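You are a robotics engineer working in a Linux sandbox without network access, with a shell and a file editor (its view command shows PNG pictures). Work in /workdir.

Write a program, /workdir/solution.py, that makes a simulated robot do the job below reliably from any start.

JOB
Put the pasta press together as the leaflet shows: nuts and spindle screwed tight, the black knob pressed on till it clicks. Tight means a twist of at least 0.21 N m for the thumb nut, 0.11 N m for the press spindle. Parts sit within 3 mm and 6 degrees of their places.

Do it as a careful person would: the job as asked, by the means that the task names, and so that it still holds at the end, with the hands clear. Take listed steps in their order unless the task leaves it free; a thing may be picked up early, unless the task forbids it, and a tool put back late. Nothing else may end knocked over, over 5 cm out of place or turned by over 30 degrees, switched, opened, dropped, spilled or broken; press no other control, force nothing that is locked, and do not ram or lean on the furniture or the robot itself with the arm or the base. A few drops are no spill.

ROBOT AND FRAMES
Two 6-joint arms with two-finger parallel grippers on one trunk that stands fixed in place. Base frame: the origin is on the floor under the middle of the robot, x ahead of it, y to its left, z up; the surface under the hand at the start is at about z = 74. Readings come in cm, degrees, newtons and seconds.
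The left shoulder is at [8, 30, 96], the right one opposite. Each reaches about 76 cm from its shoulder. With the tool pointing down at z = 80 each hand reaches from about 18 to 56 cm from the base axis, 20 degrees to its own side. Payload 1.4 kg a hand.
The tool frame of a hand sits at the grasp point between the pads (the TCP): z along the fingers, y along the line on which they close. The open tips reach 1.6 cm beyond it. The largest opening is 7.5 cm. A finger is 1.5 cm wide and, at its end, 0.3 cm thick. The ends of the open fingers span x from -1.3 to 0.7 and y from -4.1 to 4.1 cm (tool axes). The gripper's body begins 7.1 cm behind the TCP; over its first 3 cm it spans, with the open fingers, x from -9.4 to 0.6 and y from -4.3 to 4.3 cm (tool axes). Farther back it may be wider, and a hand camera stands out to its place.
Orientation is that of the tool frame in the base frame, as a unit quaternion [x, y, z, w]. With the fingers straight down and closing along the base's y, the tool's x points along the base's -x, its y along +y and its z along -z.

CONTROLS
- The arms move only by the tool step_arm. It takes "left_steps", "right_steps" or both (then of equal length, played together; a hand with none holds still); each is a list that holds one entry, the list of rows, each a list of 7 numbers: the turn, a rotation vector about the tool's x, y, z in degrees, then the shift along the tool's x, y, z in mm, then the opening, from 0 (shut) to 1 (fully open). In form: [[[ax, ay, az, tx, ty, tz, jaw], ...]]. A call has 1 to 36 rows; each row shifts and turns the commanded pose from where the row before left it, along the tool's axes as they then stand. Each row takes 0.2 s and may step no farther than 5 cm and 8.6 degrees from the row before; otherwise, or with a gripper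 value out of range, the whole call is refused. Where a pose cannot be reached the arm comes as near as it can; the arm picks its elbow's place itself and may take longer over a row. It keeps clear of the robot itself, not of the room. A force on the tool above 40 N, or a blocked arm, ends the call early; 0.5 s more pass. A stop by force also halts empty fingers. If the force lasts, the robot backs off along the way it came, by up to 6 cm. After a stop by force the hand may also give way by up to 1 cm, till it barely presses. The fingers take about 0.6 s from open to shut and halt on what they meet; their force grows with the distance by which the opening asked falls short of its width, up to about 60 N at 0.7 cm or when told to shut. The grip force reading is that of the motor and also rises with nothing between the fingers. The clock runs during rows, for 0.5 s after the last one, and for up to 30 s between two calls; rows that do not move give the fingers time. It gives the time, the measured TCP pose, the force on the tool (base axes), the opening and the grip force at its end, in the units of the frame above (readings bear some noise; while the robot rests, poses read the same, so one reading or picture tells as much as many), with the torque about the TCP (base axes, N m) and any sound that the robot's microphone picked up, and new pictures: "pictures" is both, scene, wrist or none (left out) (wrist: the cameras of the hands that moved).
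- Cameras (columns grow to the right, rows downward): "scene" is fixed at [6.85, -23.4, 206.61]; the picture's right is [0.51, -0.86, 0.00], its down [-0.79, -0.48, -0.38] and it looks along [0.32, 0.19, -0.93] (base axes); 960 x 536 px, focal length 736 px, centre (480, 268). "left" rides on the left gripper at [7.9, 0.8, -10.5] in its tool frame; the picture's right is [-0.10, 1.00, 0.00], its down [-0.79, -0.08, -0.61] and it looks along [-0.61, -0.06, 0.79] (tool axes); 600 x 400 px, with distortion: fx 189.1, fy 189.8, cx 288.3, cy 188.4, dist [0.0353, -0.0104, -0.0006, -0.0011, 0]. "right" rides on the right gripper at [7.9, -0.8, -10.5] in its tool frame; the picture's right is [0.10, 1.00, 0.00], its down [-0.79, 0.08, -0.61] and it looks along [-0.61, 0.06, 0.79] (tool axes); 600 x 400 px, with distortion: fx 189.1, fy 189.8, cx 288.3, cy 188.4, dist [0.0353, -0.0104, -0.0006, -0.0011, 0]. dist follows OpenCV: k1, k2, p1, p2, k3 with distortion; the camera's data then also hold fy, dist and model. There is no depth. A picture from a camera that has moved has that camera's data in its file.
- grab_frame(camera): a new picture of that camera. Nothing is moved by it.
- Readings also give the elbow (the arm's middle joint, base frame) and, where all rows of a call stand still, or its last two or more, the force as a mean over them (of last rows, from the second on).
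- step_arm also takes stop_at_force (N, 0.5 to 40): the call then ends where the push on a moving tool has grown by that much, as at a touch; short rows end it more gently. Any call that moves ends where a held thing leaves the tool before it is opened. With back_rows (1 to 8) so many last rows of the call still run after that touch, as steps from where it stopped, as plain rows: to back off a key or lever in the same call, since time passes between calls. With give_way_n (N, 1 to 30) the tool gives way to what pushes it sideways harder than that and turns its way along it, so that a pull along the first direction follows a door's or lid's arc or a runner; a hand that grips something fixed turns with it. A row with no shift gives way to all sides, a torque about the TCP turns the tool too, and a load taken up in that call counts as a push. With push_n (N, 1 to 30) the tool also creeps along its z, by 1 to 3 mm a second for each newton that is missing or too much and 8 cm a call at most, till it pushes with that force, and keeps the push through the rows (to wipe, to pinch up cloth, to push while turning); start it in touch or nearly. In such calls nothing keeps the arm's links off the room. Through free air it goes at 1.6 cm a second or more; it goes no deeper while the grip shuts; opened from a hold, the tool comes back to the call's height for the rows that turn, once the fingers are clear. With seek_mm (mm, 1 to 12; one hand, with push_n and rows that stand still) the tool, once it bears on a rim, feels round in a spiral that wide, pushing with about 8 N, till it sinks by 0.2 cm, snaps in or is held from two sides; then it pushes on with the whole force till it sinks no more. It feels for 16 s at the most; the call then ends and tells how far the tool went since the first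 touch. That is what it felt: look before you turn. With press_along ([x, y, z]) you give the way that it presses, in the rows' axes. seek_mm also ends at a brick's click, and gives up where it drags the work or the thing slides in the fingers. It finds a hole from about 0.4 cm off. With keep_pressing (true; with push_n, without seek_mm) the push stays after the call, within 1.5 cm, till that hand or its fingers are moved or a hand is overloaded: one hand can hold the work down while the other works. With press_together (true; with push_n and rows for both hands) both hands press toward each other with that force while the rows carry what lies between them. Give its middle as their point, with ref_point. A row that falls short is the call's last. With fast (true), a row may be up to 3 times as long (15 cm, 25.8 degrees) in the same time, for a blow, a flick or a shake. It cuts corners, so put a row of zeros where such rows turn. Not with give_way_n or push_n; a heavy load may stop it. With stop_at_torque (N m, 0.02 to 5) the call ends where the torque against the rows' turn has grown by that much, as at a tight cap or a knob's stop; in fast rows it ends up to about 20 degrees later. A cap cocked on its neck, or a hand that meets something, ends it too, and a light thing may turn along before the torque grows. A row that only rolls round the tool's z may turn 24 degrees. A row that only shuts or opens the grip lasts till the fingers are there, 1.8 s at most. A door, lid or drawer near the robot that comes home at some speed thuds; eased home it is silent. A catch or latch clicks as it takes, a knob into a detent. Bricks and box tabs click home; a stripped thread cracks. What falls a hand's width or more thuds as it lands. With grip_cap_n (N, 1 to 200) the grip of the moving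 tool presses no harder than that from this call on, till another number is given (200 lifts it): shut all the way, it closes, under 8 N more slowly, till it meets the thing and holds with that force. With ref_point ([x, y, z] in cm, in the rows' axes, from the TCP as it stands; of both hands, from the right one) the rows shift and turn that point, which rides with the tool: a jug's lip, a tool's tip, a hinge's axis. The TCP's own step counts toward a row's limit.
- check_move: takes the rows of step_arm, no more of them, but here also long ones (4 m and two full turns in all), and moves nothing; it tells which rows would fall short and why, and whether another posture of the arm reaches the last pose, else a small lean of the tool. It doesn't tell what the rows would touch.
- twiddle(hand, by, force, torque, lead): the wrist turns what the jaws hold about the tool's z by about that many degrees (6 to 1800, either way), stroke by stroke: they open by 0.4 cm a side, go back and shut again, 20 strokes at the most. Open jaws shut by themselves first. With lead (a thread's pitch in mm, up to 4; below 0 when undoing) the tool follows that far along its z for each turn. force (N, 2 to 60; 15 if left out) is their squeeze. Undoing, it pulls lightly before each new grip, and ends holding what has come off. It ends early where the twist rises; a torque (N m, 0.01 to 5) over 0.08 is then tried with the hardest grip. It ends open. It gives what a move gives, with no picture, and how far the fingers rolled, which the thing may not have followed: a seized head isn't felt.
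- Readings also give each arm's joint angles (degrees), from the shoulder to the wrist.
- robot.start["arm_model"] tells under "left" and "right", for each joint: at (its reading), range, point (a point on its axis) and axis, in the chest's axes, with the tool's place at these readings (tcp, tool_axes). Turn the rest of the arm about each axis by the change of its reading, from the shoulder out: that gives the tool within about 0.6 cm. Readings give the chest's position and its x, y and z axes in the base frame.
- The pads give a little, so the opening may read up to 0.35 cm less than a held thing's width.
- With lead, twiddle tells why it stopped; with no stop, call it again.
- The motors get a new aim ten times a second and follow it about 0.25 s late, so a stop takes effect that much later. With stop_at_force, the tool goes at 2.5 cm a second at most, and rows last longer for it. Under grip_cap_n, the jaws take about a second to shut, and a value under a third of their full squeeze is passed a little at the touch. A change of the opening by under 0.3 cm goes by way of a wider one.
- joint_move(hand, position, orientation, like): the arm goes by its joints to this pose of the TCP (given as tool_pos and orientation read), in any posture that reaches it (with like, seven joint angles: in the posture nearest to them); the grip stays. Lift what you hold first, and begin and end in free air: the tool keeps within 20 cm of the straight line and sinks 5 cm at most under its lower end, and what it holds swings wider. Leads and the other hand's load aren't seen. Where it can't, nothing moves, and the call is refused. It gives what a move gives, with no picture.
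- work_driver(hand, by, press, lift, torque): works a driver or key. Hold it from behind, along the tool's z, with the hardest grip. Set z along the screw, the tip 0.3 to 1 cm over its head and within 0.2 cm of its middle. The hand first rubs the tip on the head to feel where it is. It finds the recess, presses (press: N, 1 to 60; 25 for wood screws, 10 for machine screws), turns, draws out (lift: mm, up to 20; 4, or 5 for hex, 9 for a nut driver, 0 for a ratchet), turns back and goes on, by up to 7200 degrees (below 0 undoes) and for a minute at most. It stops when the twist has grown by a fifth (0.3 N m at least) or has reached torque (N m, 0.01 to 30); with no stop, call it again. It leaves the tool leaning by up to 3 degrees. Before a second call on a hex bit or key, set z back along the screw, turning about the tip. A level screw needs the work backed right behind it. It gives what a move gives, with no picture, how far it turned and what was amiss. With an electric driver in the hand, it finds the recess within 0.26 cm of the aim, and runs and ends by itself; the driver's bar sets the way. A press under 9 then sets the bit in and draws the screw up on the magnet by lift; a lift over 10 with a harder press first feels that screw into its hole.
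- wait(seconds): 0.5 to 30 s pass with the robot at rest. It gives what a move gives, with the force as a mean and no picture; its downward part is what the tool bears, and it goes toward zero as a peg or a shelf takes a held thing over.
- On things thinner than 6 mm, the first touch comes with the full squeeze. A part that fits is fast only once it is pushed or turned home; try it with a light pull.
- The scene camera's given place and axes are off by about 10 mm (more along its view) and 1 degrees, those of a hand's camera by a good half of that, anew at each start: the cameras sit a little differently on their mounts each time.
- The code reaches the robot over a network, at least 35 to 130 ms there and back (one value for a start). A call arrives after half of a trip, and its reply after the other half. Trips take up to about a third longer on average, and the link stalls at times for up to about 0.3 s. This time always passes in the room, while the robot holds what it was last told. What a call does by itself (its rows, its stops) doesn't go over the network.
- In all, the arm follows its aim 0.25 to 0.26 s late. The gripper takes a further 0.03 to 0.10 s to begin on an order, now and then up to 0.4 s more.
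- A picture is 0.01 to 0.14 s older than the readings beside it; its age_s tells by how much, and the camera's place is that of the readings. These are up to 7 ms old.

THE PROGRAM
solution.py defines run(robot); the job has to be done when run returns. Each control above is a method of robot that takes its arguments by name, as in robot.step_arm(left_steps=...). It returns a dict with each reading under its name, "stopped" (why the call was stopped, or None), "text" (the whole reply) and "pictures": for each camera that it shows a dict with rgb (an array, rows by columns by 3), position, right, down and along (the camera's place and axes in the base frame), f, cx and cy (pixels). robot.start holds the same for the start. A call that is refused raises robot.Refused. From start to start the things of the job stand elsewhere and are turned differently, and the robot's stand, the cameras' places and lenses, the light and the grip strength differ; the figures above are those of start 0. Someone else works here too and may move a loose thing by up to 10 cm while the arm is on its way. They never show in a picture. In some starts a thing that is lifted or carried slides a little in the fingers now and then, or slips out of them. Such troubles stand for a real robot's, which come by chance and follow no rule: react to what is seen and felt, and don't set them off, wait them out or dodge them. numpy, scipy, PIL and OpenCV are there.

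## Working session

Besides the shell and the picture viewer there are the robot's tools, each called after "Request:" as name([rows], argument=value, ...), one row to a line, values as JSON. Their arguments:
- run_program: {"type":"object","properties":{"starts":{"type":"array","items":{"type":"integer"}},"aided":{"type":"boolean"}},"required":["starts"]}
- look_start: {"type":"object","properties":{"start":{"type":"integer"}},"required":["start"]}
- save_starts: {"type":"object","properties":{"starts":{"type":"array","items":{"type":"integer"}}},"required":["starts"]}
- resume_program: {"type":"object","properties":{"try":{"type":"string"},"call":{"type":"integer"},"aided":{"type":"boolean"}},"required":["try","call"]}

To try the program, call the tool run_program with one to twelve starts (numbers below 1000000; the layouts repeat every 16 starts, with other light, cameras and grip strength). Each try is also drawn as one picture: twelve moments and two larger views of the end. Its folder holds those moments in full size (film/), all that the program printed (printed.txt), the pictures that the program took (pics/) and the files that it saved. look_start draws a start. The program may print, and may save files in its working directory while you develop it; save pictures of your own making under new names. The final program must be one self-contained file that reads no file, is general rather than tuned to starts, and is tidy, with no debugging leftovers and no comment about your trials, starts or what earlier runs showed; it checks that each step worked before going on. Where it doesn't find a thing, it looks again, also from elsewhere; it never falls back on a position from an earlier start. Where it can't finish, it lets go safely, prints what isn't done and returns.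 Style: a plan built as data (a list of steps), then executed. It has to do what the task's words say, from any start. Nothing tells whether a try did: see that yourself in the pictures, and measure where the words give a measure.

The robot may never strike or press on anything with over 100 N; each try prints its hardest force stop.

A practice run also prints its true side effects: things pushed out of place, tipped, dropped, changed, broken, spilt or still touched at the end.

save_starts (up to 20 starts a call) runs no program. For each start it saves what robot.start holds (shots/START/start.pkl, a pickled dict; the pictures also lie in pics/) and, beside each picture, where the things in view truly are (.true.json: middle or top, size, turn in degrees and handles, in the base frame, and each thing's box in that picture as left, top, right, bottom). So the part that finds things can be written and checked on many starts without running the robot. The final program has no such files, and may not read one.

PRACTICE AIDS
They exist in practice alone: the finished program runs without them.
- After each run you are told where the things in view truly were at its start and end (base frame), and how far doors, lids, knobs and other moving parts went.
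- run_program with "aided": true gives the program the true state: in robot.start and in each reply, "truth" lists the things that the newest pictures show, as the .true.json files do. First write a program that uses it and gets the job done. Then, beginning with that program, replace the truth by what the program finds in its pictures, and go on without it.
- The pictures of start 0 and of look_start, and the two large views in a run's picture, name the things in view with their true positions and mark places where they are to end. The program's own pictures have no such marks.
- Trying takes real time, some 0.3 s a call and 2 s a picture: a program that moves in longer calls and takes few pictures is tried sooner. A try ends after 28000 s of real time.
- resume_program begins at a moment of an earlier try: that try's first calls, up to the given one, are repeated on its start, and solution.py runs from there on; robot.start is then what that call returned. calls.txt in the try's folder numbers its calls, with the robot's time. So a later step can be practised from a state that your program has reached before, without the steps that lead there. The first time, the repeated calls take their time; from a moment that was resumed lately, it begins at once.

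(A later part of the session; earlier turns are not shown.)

View /workdir/tmp/a.png

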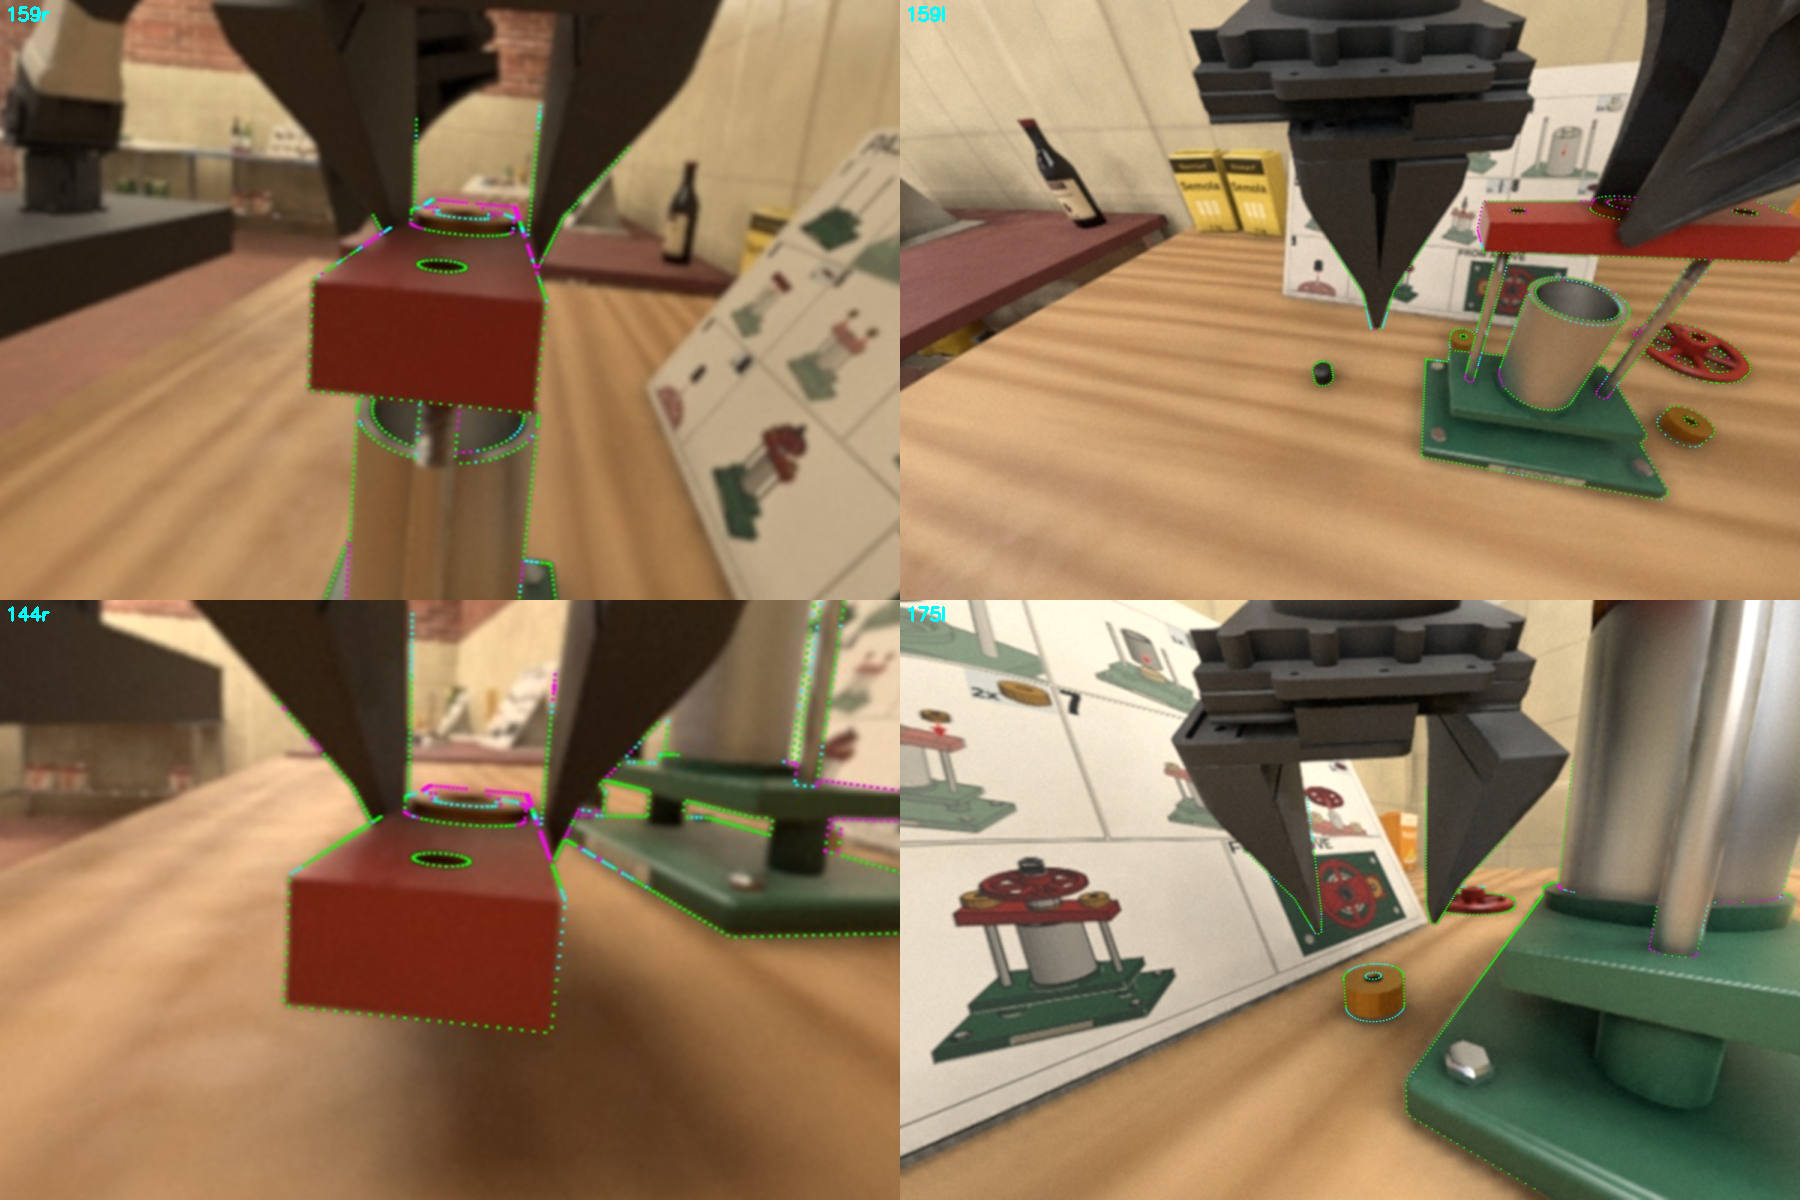

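```bash
cd /workdir && ls -la . src tmp runs && cat build.py && cat src/a_geom.py src/b_shapes.py
```

```text
.:
total 104
drwxr-xr-x  8 agent agent  4096 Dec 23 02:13 .
drwxr-xr-x 22 root  root   4096 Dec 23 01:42 ..
-rw-r--r--  1 agent agent   864 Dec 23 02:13 build.py
drwxr-xr-x  2 agent agent  4096 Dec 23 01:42 pics
drwxr-xr-x 27 agent agent  4096 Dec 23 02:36 runs
drwxr-xr-x 18 agent agent  4096 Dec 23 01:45 shots
-rw-r--r--  1 agent agent 61766 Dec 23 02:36 solution.py
drwxr-xr-x  2 agent agent  4096 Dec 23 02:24 src
drwxr-xr-x  3 agent agent  4096 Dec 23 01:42 start0
drwxr-xr-x  2 agent agent  4096 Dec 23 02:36 tmp

runs:
total 108
drwxr-xr-x 27 agent agent 4096 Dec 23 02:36 .
drwxr-xr-x  8 agent agent 4096 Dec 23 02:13 ..
drwxr-xr-x  3 agent agent 4096 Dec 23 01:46 002_start3
drwxr-xr-x  4 agent agent 4096 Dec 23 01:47 003_start0
drwxr-xr-x  4 agent agent 4096 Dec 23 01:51 004_start0
drwxr-xr-x  4 agent agent 4096 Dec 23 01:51 004_start3
drwxr-xr-x  4 agent agent 4096 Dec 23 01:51 004_start5
drwxr-xr-x  4 agent agent 4096 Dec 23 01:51 004_start7
drwxr-xr-x  4 agent agent 4096 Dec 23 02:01 005_start17
drwxr-xr-x  4 agent agent 4096 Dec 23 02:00 005_start18
drwxr-xr-x  4 agent agent 4096 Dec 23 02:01 005_start20
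drwxr-xr-x  4 agent agent 4096 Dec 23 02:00 005_start22
drwxr-xr-x  4 agent agent 4096 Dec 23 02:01 005_start24
drwxr-xr-x  4 agent agent 4096 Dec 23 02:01 005_start25
drwxr-xr-x  4 agent agent 4096 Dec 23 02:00 005_start26
drwxr-xr-x  4 agent agent 4096 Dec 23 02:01 005_start27
drwxr-xr-x  4 agent agent 4096 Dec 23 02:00 005_start28
drwxr-xr-x  4 agent agent 4096 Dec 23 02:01 005_start29
drwxr-xr-x  4 agent agent 4096 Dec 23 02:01 005_start30
drwxr-xr-x  4 agent agent 4096 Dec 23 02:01 005_start31
drwxr-xr-x  4 agent agent 4096 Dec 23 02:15 006_start0
drwxr-xr-x  4 agent agent 4096 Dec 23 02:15 006_start3
drwxr-xr-x  4 agent agent 4096 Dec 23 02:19 007_start0
drwxr-xr-x  4 agent agent 4096 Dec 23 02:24 008_start0
drwxr-xr-x  4 agent agent 4096 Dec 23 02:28 009_start0
drwxr-xr-x  4 agent agent 4096 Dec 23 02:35 010_start0
drwxr-xr-x  4 agent agent 4096 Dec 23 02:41 011_start0

src:
total 100
drwxr-xr-x 2 agent agent  4096 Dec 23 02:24 .
drwxr-xr-x 8 agent agent  4096 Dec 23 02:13 ..
-rw-r--r-- 1 agent agent  3802 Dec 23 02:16 a_geom.py
-rw-r--r-- 1 agent agent  6140 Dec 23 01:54 b_shapes.py
-rw-r--r-- 1 agent agent  3508 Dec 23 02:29 c_models.py
-rw-r--r-- 1 agent agent  8113 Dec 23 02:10 d_picture.py
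-rw-r--r-- 1 agent agent 10191 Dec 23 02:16 e_world.py
-rw-r--r-- 1 agent agent  6279 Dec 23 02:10 f_find.py
-rw-r--r-- 1 agent agent  6775 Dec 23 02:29 g_plan.py
-rw-r--r-- 1 agent agent  4219 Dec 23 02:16 h_hands.py
-rw-r--r-- 1 agent agent  7581 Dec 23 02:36 i_job.py
-rw-r--r-- 1 agent agent   760 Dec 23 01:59 x_collect.py
-rw-r--r-- 1 agent agent  3549 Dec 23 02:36 x_dev.py
-rw-r--r-- 1 agent agent  1790 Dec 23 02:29 x_exp.py
-rw-r--r-- 1 agent agent  1197 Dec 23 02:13 x_fric.py
-rw-r--r-- 1 agent agent  1724 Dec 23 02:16 x_grip.py
-rw-r--r-- 1 agent agent   246 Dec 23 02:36 x_run.py

tmp:
total 16112
drwxr-xr-x 2 agent agent    4096 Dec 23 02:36 .
drwxr-xr-x 8 agent agent    4096 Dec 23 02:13 ..
-rw-r--r-- 1 agent agent 2316020 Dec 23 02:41 a.png
-rw-r--r-- 1 agent agent  217261 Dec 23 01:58 ba.pkl
-rw-r--r-- 1 agent agent    8205 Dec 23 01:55 ba.py
-rw-r--r-- 1 agent agent     615 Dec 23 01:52 crop.py
-rw-r--r-- 1 agent agent    1693 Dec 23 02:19 dev.py
-rw-r--r-- 1 agent agent 1912276 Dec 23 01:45 leaf.png
-rw-r--r-- 1 agent agent 2915419 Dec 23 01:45 m0.png
-rw-r--r-- 1 agent agent 2950318 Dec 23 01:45 m1.png
-rw-r--r-- 1 agent agent 3113871 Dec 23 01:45 m2.png
-rw-r--r-- 1 agent agent     500 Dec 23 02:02 m2.py
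-rw-r--r-- 1 agent agent 2969860 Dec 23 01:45 m3.png
-rw-r--r-- 1 agent agent     730 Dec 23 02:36 m3.py
-rw-r--r-- 1 agent agent     519 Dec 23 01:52 mont.py
-rw-r--r-- 1 agent agent    2645 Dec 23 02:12 o1
-rw-r--r-- 1 agent agent    2652 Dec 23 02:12 o2
-rw-r--r-- 1 agent agent    1200 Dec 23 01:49 t1.py
-rw-r--r-- 1 agent agent    1665 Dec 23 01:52 t2.py
-rw-r--r-- 1 agent agent     883 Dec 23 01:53 t3.py
-rw-r--r-- 1 agent agent    1275 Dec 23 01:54 t4.py
-rw-r--r-- 1 agent agent     636 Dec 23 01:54 t5.py
-rw-r--r-- 1 agent agent     666 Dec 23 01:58 t6.py
-rw-r--r-- 1 agent agent    2227 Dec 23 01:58 t7.py
-rw-r--r-- 1 agent agent    1295 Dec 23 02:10 t8.py
-rw-r--r-- 1 agent agent     414 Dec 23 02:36 t9.py
"""python build.py [extra.py ...]: joins src/[a-w]_*.py (and the extras) into solution.py"""
import glob,sys,re
files=sorted(glob.glob('src/[a-w]_*.py'))+sys.argv[1:]
dev=len(sys.argv)>1
imports,body=[],[]
for f in files:
    lines=[]
    for l in open(f).read().split('\n'):
        if l.endswith('# build:drop') or (l.endswith('# dev') and not dev): continue
        if re.match(r'(import|from) \w',l):
            if l not in imports: imports.append(l)
            continue
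        lines.append(l)
    body.append('\n'.join(lines).strip('\n'))
head=open('src/header.txt').read() if glob.glob('src/header.txt') else ''
open('solution.py','w').write(head+'\n'.join(sorted(imports,key=lambda l:(l.split()[1].split('.')[0] in('cv2','numpy','scipy'),l.startswith('from'),l)))+'\n\n'+'\n\n\n'.join(body)+'\n')
compile(open('solution.py').read(),'solution.py','exec')
import numpy as np
import cv2
from scipy.spatial.transform import Rotation

UP = np.array([0.0, 0.0, 1.0])
DOWN = np.diag([-1.0, 1.0, -1.0])
SIDE = {"left": -1.0, "right": 1.0}
OTHER = {"left": "right", "right": "left"}


def rot(vector):
    """Rotation matrix of a rotation vector in radians."""
    return cv2.Rodrigues(np.asarray(vector, float))[0]


def rotvec(matrix):
    return Rotation.from_matrix(matrix).as_rotvec()


def turn(axis, degrees):
    return rot(np.eye(3)["xyz".index(axis)] * np.radians(degrees))


def frame(R=np.eye(3), p=(0.0, 0.0, 0.0)):
    T = np.eye(4)
    T[:3, :3], T[:3, 3] = R, p
    return T


def inv(T):
    return frame(T[:3, :3].T, -T[:3, :3].T @ T[:3, 3])


def apply(T, points):
    return np.asarray(points, float) @ T[:3, :3].T + T[:3, 3]


def shifted(T, by):
    return frame(T[:3, :3], T[:3, 3] + by)


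def twist(v):
    """The pose that a small turn v[:3] and shift v[3:] lead to."""
    return frame(rot(v[:3]), v[3:])


def untwist(T):
    return np.r_[rotvec(T[:3, :3]), T[:3, 3]]


def adjoint(T):
    """Carries a small turn and shift from the frame T into the frame that T is given in."""
    A = np.zeros((6, 6))
    A[:3, :3] = A[3:, 3:] = T[:3, :3]
    A[3:, :3] = np.cross(T[:3, 3], T[:3, :3].T).T
    return A


def unit(v):
    return v / np.maximum(np.linalg.norm(v, axis=-1, keepdims=True), 1e-12)


def azimuth(v):
    return np.degrees(np.arctan2(v[1], v[0]))


def wrap(degrees, period=360.0):
    return (degrees + period / 2) % period - period / 2


def tool_pose(point, heading, lean):
    """Tool pose with level closing line, the fingers leaning out along the heading."""
    return frame(turn("z", heading) @ turn("y", -lean) @ DOWN, point)


UPPER_ARM, FOREARM, FOREARM_BEND, WRIST = 26.4, 25.224, 13.762, 7.4
WRIST_IN_TOOL = np.array([-4.4, 0.0, -16.63])
JOINT_RANGE = np.array([[-148, 173], [-88, 118], [2, 175], [-88, 88], [2, 178], [-118, 118]], float)


def arm_root(hand):
    return np.array([6.0, -30.0 * SIDE[hand], 96.0])


def forward(hand, q):
    """Tool pose, and a point on and the direction of each joint's axis."""
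    s = SIDE[hand]
    Z = turn("z", s * q[0])
    ray = lambda a: Z @ [np.sin(np.radians(a)), 0.0, np.cos(np.radians(a))]
    shoulder = arm_root(hand) + 2.0 * Z[:, 0]
    elbow = shoulder + UPPER_ARM * ray(q[1])
    wrist = elbow + FOREARM * ray(q[1] + q[2] - FOREARM_BEND)
    centre = wrist + WRIST * ray(q[1] + q[2] + q[3])
    A = Z @ turn("y", q[1] + q[2] + q[3] - 180)
    R = A @ turn("x", -s * (q[4] - 90)) @ DOWN @ turn("z", s * q[5])
    points = np.array([arm_root(hand), shoulder, elbow, wrist, centre, centre])
    axes = np.array([s * UP, Z[:, 1], Z[:, 1], Z[:, 1], -s * A[:, 0], s * R[:, 2]])
    return frame(R, centre - R @ WRIST_IN_TOOL), points, axes


def inverse(hand, T):
    """Joint angles for a tool pose, or None where it is too far."""
    s = SIDE[hand]
    centre = apply(T, WRIST_IN_TOOL) - arm_root(hand)
    yaw = np.degrees(np.arctan2(centre[1], centre[0]))
    R = turn("z", -yaw) @ T[:3, :3]
    pitch = np.arctan2(R[0, 2], R[2, 2]) % (2 * np.pi)
    side = np.degrees(np.arcsin(np.clip(R[1, 2], -1, 1)))
    rest = (turn("y", np.degrees(pitch) - 180) @ turn("x", side) @ DOWN).T @ R
    roll = np.degrees(np.arctan2(rest[1, 0], rest[0, 0]))
    x = np.hypot(centre[0], centre[1]) - 2.0 - WRIST * np.sin(pitch)
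    z = centre[2] - WRIST * np.cos(pitch)
    c = (x * x + z * z - UPPER_ARM ** 2 - FOREARM ** 2) / (2 * UPPER_ARM * FOREARM)
    if abs(c) > 1:
        return None
    bend = np.arccos(c)
    lift = np.arctan2(x, z) - np.arctan2(FOREARM * np.sin(bend), UPPER_ARM + FOREARM * c)
    lift, elbow = np.degrees(lift), np.degrees(bend) + FOREARM_BEND
    return np.array([s * yaw, lift, elbow, np.degrees(pitch) - lift - elbow, 90 - s * side, s * roll])
from a_geom import *  # build:drop
from scipy.spatial import ConvexHull

ROOM, GREEN, RED, BRASS, WHITE, BLACK, STEEL, RIM, HOLLOW, BLOCK, HIDDEN = range(11)


class Lathe:
    """A solid of revolution. Its profile of (radius, height) runs up the outside."""

    def __init__(self, profile, paint, at=(0.0, 0.0)):
        self.profile = np.array(profile, float)
        self.paint = np.broadcast_to(paint, len(profile) - 1)
        self.at = np.array([at[0], at[1], 0.0])
        low, high = self.profile[:, 1].min(), self.profile[:, 1].max()
        self.centre = self.at + UP * (low + high) / 2
        self.radius = np.hypot(self.profile[:, 0].max(), (high - low) / 2)

    def faces(self):
        return zip(self.profile[:-1], self.profile[1:], self.paint)

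    def hit(self, eye, rays):
        """Distance along each ray to the solid, and the paint that is met."""
        o = eye - self.at
        best, paint = np.full(len(rays), np.inf), np.zeros(len(rays), int)
        with np.errstate(all="ignore"):
            for (r0, z0), (r1, z1), colour in self.faces():
                if z0 == z1:
                    t = (z0 - o[2]) / rays[:, 2]
                    r = np.hypot(o[0] + t * rays[:, 0], o[1] + t * rays[:, 1])
                    found = [(t, (r - r0) * (r - r1) <= 0)]
                else:
                    slope = (r1 - r0) / (z1 - z0)
                    e, k = r0 + slope * (o[2] - z0), slope * rays[:, 2]
                    a = rays[:, 0] ** 2 + rays[:, 1] ** 2 - k * k
                    b = rays[:, :2] @ o[:2] - e * k
                    root = np.sqrt(b * b - a * (o[:2] @ o[:2] - e * e))
                    found = [(t, (o[2] + t * rays[:, 2] - z0) * (o[2] + t * rays[:, 2] - z1) <= 0)
                             for t in ((-b - root) / a, (-b + root) / a)]
                for t, inside in found:
                    nearer = inside & (t > 0) & (t < best)
                    best[nearer], paint[nearer] = t[nearer], colour
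        return best, paint

    def edges(self, eye, step):
        """Points on the rims and on the outline seen from the eye, with their tangents."""
        o = eye - self.at
        for r, z in self.profile:
            if r > 0:
                a = np.linspace(0, 2 * np.pi, max(8, int(2 * np.pi * r / step)), endpoint=False)
                c, s = np.cos(a), np.sin(a)
                yield self.at + np.c_[r * c, r * s, z + 0 * a], np.c_[-s, c, 0 * a]
        for (r0, z0), (r1, z1), _ in self.faces():
            if z1 > z0:
                c = (r0 + (r1 - r0) * (o[2] - z0) / (z1 - z0)) / max(np.hypot(o[0], o[1]), 1e-6)
                for a in np.arctan2(o[1], o[0]) + np.array([-1, 1]) * np.arccos(c) if abs(c) < 1 else ():
                    out = np.array([np.cos(a), np.sin(a), 0.0])
                    yield along(self.at + r0 * out + z0 * UP, self.at + r1 * out + z1 * UP, step)

    def distance(self, points):
        """Distance of points from the solid, below zero inside it."""
        d = points - self.at
        q = np.c_[np.hypot(d[:, 0], d[:, 1]), d[:, 2]]
        best, inside = np.full(len(q), np.inf), np.zeros(len(q), bool)
        for a, b in zip(self.profile, np.roll(self.profile, -1, 0)):
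            if a[0] > 0 or b[0] > 0:
                t = np.clip((q - a) @ (b - a) / max((b - a) @ (b - a), 1e-9), 0, 1)
                best = np.minimum(best, np.linalg.norm(q - a - t[:, None] * (b - a), axis=1))
            if a[1] != b[1]:
                t = (q[:, 1] - a[1]) / (b[1] - a[1])
                inside ^= ((a[1] > q[:, 1]) != (b[1] > q[:, 1])) & (q[:, 0] < a[0] + t * (b[0] - a[0]))
        return np.where(inside, -best, best)


class Hull:
    """A convex solid, given by its corners."""

    def __init__(self, corners, paint):
        self.corners, self.paint = np.array(corners, float), paint
        hull = ConvexHull(self.corners)
        self.planes = np.unique(hull.equations.round(6), axis=0)
        self.lines = [sorted(set(hull.simplices[i]) & set(hull.simplices[j]))
                      for i, others in enumerate(hull.neighbors) for j in others
                      if i < j and hull.equations[i, :3] @ hull.equations[j, :3] < 0.999]
        self.centre = (self.corners.min(0) + self.corners.max(0)) / 2
        self.radius = np.linalg.norm(self.corners - self.centre, axis=1).max()

    def hit(self, eye, rays):
        rate = rays @ self.planes[:, :3].T
        t = -(self.planes[:, :3] @ eye + self.planes[:, 3]) / np.where(rate == 0, 1e-12, rate)
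        enter = np.where(rate < 0, t, -np.inf).max(1)
        leave = np.where(rate >= 0, t, np.inf).min(1)
        return np.where((enter < leave) & (enter > 0), enter, np.inf), np.full(len(rays), self.paint)

    def edges(self, eye, step):
        for i, j in self.lines if self.paint != HIDDEN else ():
            yield along(self.corners[i], self.corners[j], step)

    def distance(self, points):
        return (points @ self.planes[:, :3].T + self.planes[:, 3]).max(1)


def along(a, b, step):
    n = max(1, int(np.linalg.norm(b - a) / step))
    return a + np.outer((np.arange(n) + 0.5) / n, b - a), np.tile(unit(b - a), (n, 1))


def box(x, y, z, paint, yaw=0.0):
    return Hull(np.array([(a, b, c) for a in x for b in y for c in z]) @ turn("z", yaw).T, paint)


def rod(radius, low, high, paint, at=(0.0, 0.0)):
    return Lathe([(0, low), (radius, low), (radius, high), (0, high)], paint, at)


def cast(bodies, eye, rays):
    """What each ray meets first among bodies, given as (solids, pose): distance, paint, body."""
    depth, paint, owner = np.full(len(rays), np.inf), np.zeros(len(rays), int), np.full(len(rays), -1)
    for index, (solids, pose) in enumerate(bodies):
        o, d = apply(inv(pose), eye), rays @ pose[:3, :3]
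        for solid in solids:
            to = solid.centre - o
            near = np.flatnonzero(to @ to - np.maximum(d @ to, 0) ** 2 < solid.radius ** 2)
            if len(near):
                t, colour = solid.hit(o, d[near])
                first = t < depth[near]
                depth[near[first]], paint[near[first]], owner[near[first]] = t[first], colour[first], index
    return depth, paint, owner
```

```bash
cd /workdir && cat src/c_models.py src/d_picture.py
```

```text
from b_shapes import *  # build:drop

POST_Y, POST_TOP, SEAT_FLOOR, SEAT_RIM = 5.2, 17.65, 4.95, 5.65
SHAPES = {
    "base": [Hull([(x * (5.39 - cut), y * (8.9 - cut), z) for x in (-1, 1) for y in (-1, 1)
                   for cut, z in ((0.09, 0), (0, 0.09), (0, 1.21), (0.09, 1.3))], GREEN),
             box((-3.39, 3.39), (-6.77, 6.77), (3.82, SEAT_FLOOR), GREEN),
             Lathe([(3.2, SEAT_FLOOR), (3.2, SEAT_RIM), (2.4, SEAT_RIM), (2.4, SEAT_FLOOR)], GREEN)]
            + [solid for y in (-POST_Y, POST_Y) for solid in
               (rod(1.0, 1.3, 3.82, GREEN, (0, y)), rod(0.39, SEAT_FLOOR, POST_TOP, STEEL, (0, y)))],
    "die": [Lathe([(0, 0), (2.15, 0), (2.3, 0.15), (2.3, 1.82), (2.15, 1.97), (0, 1.97)], BRASS)],
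    "barrel": [Lathe([(2.35, 0), (2.79, 0), (2.79, 8.45), (2.35, 8.45), (2.35, 0)], [STEEL, STEEL, RIM, HOLLOW])],
    "piston": [Lathe([(0, 0), (2.29, 0), (2.29, 1.6), (1.1, 1.6), (1.1, 4.17), (0, 4.17)], WHITE)],
    "yoke": [box((-1.8, 1.8), (-6.9, 6.9), (0, 1.8), RED),
             Lathe([(1.5, 1.8), (1.5, 2.15), (0.86, 2.15), (0, 2.15)], [BRASS, BRASS, HOLLOW])]
            + [Lathe([(0.45, 1.805), (0, 1.805)], HOLLOW, (0, y)) for y in (-POST_Y, POST_Y)],
    "nut": [Lathe([(0, 0), (1.5, 0), (1.5, 1.58), (0.4, 1.58), (0, 1.58)], [BRASS, BRASS, BRASS, HOLLOW])],
    "spindle": [Lathe([(0, 0), (0.74, 0), (0.74, 5.0), (1.4, 5.0), (1.4, 7.55), (0.76, 7.55), (0.76, 9.7),
                       (0.4, 9.9), (0.4, 10.95), (0, 10.95)], STEEL)],
    "stand": [box((-2.98, 2.98), (-2.98, 2.98), (0, 3.55), BLOCK)],
    "wheel": [Lathe([(3.85, 0), (4.53, 0), (4.68, 0.15), (4.68, 0.78), (4.53, 0.93), (3.85, 0.93), (3.7, 0.78),
                     (3.7, 0.15), (3.85, 0)], RED),
              Lathe([(0, 0), (1.39, 0), (1.39, 2.29), (0.7, 2.29), (0, 2.29)], [RED, RED, RED, HOLLOW])]
             + [box((-3.8, 3.8), (-0.33, 0.33), (0.15, 0.78), RED, a) for a in (0, 60, 120)],
    "knob": [Lathe([(0, 0), (1.09, 0), (1.09, 1.62), (0.69, 2.07), (0, 2.07)], BLACK)],
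}
PAINT = {"base": GREEN, "die": BRASS, "barrel": STEEL, "piston": WHITE, "yoke": RED, "nut": BRASS,
         "spindle": STEEL, "stand": BLOCK, "wheel": RED, "knob": BLACK}
TURN_PERIOD = {"base": 180, "yoke": 180, "stand": 90, "wheel": 60}

# A finger in three levels, tip first: tool z, x of its two edges, thickness.
FINGER_LEVELS = [(1.42, 0.32, -0.94, 0.27), (-1.56, 0.55, -3.13, 0.63), (-4.4, 0.71, -5.2, 1.65)]


def finger(side):
    rings = [[(x, side * y, z) for x in (near, far) for y in (0, thick)] for z, near, far, thick in FINGER_LEVELS]
    return [Hull(rings[0] + rings[1], BLACK), Hull(rings[1] + rings[2], BLACK),
            Hull([(x, side * y, z) for z, xs in ((-4.4, (0.8, -5.6)), (-6.2, (0.8, -8.8)), (-7.6, (0.8, -9.4)))
                  for x in xs for y in (-0.1, 2.1)], HIDDEN)]


JAW_LEVELS = [(1.6, 0.7, -1.3, 0.35), (-0.8, 0.7, -2.9, 0.75), (-2.7, 0.7, -5.0, 1.55), (-3.9, 0.7, -6.4, 1.7),
              (-5.2, 0.7, -9.4, 2.55), (-7.6, 0.7, -9.4, 2.6)]
FINGERS = {side: finger(side) for side in (-1, 1)}
PALM = [box((-9.6, 0.8), (-4.4, 4.4), (-10.1, -6.0), HIDDEN), box((-13.0, -0.9), (-3.9, 3.9), (-21.0, -10.1), HIDDEN)]
BOOM = [Hull([(x, y, z) for x, z in ((-1, -12.2), (-1, -10.8), (9, -9.7), (11, -12), (9, -14)) for y in (-2.3, 2.3)], HIDDEN)]
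MARK = {"base": (0, 0, 3.5), "die": (0, 0, 1), "barrel": (0, 0, 8.4), "piston": (0, 0, 1.5), "yoke": (0, 3.2, 1), "nut": (0, 0, 0.8),
        "spindle": (0, 0, 7), "stand": (0, 0, 2), "wheel": (0, 0, 0.8), "knob": (0, 0, 1)}
from c_models import *  # build:drop

TABLE_Z = 74.0
WOOD_RGB = np.array([175.0, 130.0, 85.0])
SCORED = (GREEN, RED, BRASS, WHITE, BLACK, HOLLOW)


def ramp(value, low, high):
    return np.clip((value - low) / (high - low), 0.0, 1.0)


class Picture:
    """A camera picture with its lens, its given pose and a colour score for each paint."""

    def __init__(self, data):
        self.rgb = np.asarray(data["rgb"], np.float32)
        self.focal = np.array([data["f"], data.get("fy", data["f"])], float)
        self.middle = np.array([data["cx"], data["cy"]], float) - 0.5
        self.dist = np.asarray(data["dist"] if data.get("dist") is not None else np.zeros(5), float)
        axes = Rotation.from_matrix(np.c_[data["right"], data["down"], data["along"]]).as_matrix()
        self.given = frame(axes, data["position"])
        self.size = np.array(self.rgb.shape[1::-1])
        self.grade()

    def project(self, points):
        depth = np.maximum(points[..., 2], 1e-3)
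        x, y = np.clip(points[..., 0] / depth, -9, 9), np.clip(points[..., 1] / depth, -9, 9)
        (k1, k2, p1, p2, k3), (fx, fy), (cx, cy) = self.dist.tolist(), self.focal.tolist(), self.middle.tolist()
        r2 = np.minimum(x * x + y * y, 5.0)
        scale = 1 + r2 * (k1 + r2 * (k2 + r2 * k3)) + 2 * (p1 * y + p2 * x)
        return np.stack([(x * scale + p2 * r2) * fx + cx, (y * scale + p1 * r2) * fy + cy], -1)

    def rays(self, pixels):
        flat = ((np.asarray(pixels, float) - self.middle) / self.focal).reshape(-1, 1, 2)
        flat = cv2.undistortPoints(flat, np.eye(3), self.dist).reshape(-1, 2)
        return unit(np.c_[flat, np.ones(len(flat))])

    def shows(self, pixels, margin=0.0):
        half = (self.size - 1) / 2
        return (np.abs(pixels[..., 0] - half[0]) <= half[0] - margin) & (np.abs(pixels[..., 1] - half[1]) <= half[1] - margin)

    def grade(self):
        """Balance the colours on the wooden table top and score every pixel for each paint."""
        spots = np.array([(x, y, TABLE_Z) for x in np.arange(25, 70, 1.5) for y in np.arange(-50, 42, 1.5)])
        pixels = self.project(apply(inv(self.given), spots))
        colours = sample(self.rgb, pixels[self.shows(pixels)][None])[0] if self.shows(pixels).any() else np.zeros((0, 3))
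        colours = colours[(colours[:, 0] > 1.12 * colours[:, 1]) & (colours[:, 1] > 1.15 * colours[:, 2])]
        colours = colours[colours[:, 1] > 60]
        if len(colours) > 30:
            self.rgb = self.rgb * (WOOD_RGB / np.median(colours, 0)).astype(np.float32)
        r, g, b = np.moveaxis(np.log(cv2.GaussianBlur(self.rgb, (0, 0), 0.6) + 8.0), 2, 0)
        u, v = r - g, g - b
        level = np.exp(np.maximum(r, g))
        self.score = np.zeros((HIDDEN + 1,) + self.rgb.shape[:2], np.float32)
        self.score[ROOM] = ramp(np.abs(u - 0.32), 0.2, 0.12) * ramp(np.abs(v - 0.42), 0.26, 0.15) * ramp(level, 55, 100)
        self.score[GREEN] = ramp(-u, 0.02, 0.2) * ramp(level, 170, 140)
        self.score[RED] = ramp(u - v, 0.2, 0.45) * ramp(u, 0.4, 0.6)
        self.score[BRASS] = ramp(v, 0.52, 0.68) * ramp(v - u, 0.0, 0.15)
        self.score[WHITE] = ramp(u + v, 0.45, 0.3) * ramp(level, 105, 135)
        self.score[BLACK] = ramp(level, 105, 80) * ramp(u + v, 0.7, 0.5) * ramp(u, -0.2, -0.05)
        self.score[HOLLOW] = ramp(level, 130, 80)


def sample(image, pixels):
    pixels = np.ascontiguousarray(pixels, np.float32)
    return cv2.remap(image, pixels, None, cv2.INTER_LINEAR, borderMode=cv2.BORDER_REPLICATE)


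class Outline:
    """Visible points on the borders between paints, as a camera should see them."""

    def __init__(self, picture, camera, bodies, wanted):
        eye, to_camera = camera[:3, 3], inv(camera)
        parts = [(np.zeros(0, int), np.zeros((0, 3)), np.zeros((0, 3)), np.zeros((0, 3)), np.zeros(0, int))]
        for index in wanted:
            solids, pose = bodies[index]
            o, T = apply(inv(pose), eye), to_camera @ pose
            for k, solid in enumerate(solids):
                step = 2.0 * max(np.linalg.norm(solid.centre - o), 8.0) / picture.focal[0]
                for points, tangents in solid.edges(o, step):
                    parts.append((np.full(len(points), index), points, apply(T, points), tangents @ T[:3, :3].T, np.full(len(points), k)))
        self.body, self.local, self.seen, tangents, self.solid = (np.concatenate(column) for column in zip(*parts))
        self.pixel = picture.project(self.seen)
        self.normal = unit(picture.project(self.seen + 0.01 * tangents) - self.pixel)[:, ::-1] * [1, -1]
        self.keep((self.seen[:, 2] > 2.0) & picture.shows(self.pixel, 4))
        self.inner = self.outer = np.zeros(len(self.body), int)
        self.clear = np.zeros(len(self.body), bool)
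        if not len(self.body):
            return
        offsets = np.array([-2.6, -1.2, -0.15, 0.15, 1.2, 2.6])
        rays = picture.rays(self.pixel + offsets[:, None, None] * self.normal) @ camera[:3, :3].T
        depth, paint, owner = (a.reshape(len(offsets), -1) for a in cast(bodies, eye, rays))
        distance = np.linalg.norm(self.seen, axis=1)
        flip = np.where(owner[2] == owner[3], np.abs(depth[3] - distance) < np.abs(depth[2] - distance),
                        owner[3] == self.body)
        self.normal[flip] *= -1
        depth, paint, owner = (np.where(flip, a[::-1], a) for a in (depth, paint, owner))
        self.inner, self.outer = paint[2], paint[3]
        self.clear = (paint[0] == paint[2]) & (paint[5] == paint[3])
        self.keep((owner[2] == self.body) & (np.abs(depth[2] - distance) < 0.03 * distance)
                  & (depth[3] > 0.985 * distance) & (paint[2] != paint[3]) & (paint[1] == paint[2])
                  & (paint[4] == paint[3]) & (paint != HIDDEN).all(0))

    def keep(self, which):
        for name, value in vars(self).items():
            setattr(self, name, value[which])

    def match(self, picture, spread):
        """For each point, how far along its normal the picture has that border, and how plainly."""
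        reach = np.ceil(min(3 * spread.max(), 24.0)) + 4
        s = np.arange(-reach, reach + 0.25, 0.5)
        line = self.pixel[:, None] + s[:, None] * self.normal[:, None]
        across = self.normal[:, None, ::-1] * [1, -1]
        colour = sum(sample(picture.rgb, line + k * across) for k in (-0.8, 0, 0.8)) / 3
        cell = np.clip(np.rint(line).astype(int), 0, picture.size - 1)
        first, second = (picture.score[paint[:, None], cell[..., 1], cell[..., 0]] for paint in (self.inner, self.outer))
        before, after = (lambda a: a[:, :-8]), (lambda a: a[:, 8:])
        jump = after(colour) - before(colour)
        slope = cv2.sepFilter2D(colour, -1, np.array([-1, -2, -1.7, 0, 1.7, 2, 1]) / 8.7, np.ones(1))[:, 4:-4]
        strength = np.maximum((slope * unit(jump)).sum(2), 0)
        fit = np.maximum(before(first) - after(first), after(second) - before(second))
        plain = ~np.isin(self.inner, SCORED) & ~np.isin(self.outer, SCORED)
        fit = np.where(plain[:, None], 0.5, fit)
        quality = np.maximum(fit, 0) * strength / (strength + 6.0)
        peak = np.zeros(strength.shape, bool)
        peak[:, 1:-1] = (strength[:, 1:-1] >= strength[:, :-2]) & (strength[:, 1:-1] > strength[:, 2:])
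        s = s[4:-4]
        merit = peak * quality * np.sqrt(strength) * np.exp(-0.25 * (s / spread[:, None]) ** 2) * (np.abs(s) <= 3 * spread[:, None])
        rows, at = np.arange(len(merit)), np.clip(merit.argmax(1), 1, len(s) - 2)
        a, b, c = ((slope[rows, at + k] * unit(jump[rows, at])).sum(1) for k in (-1, 0, 1))
        offset = s[at] + 0.5 * np.clip(0.5 * (a - c) / np.minimum(a - 2 * b + c, -1e-6), -1, 1)
        return offset, np.where(merit[rows, at] > 0, quality[rows, at], 0.0)

    def leverage(self, picture):
        """Pixels along the normal for a turn and a shift of each point in the camera's frame."""
        pull = np.stack([((picture.project(self.seen + 1e-3 * axis) - self.pixel) * self.normal).sum(1)
                         for axis in np.eye(3)], 1) / 1e-3
        return np.c_[np.cross(self.seen, pull), pull]
```

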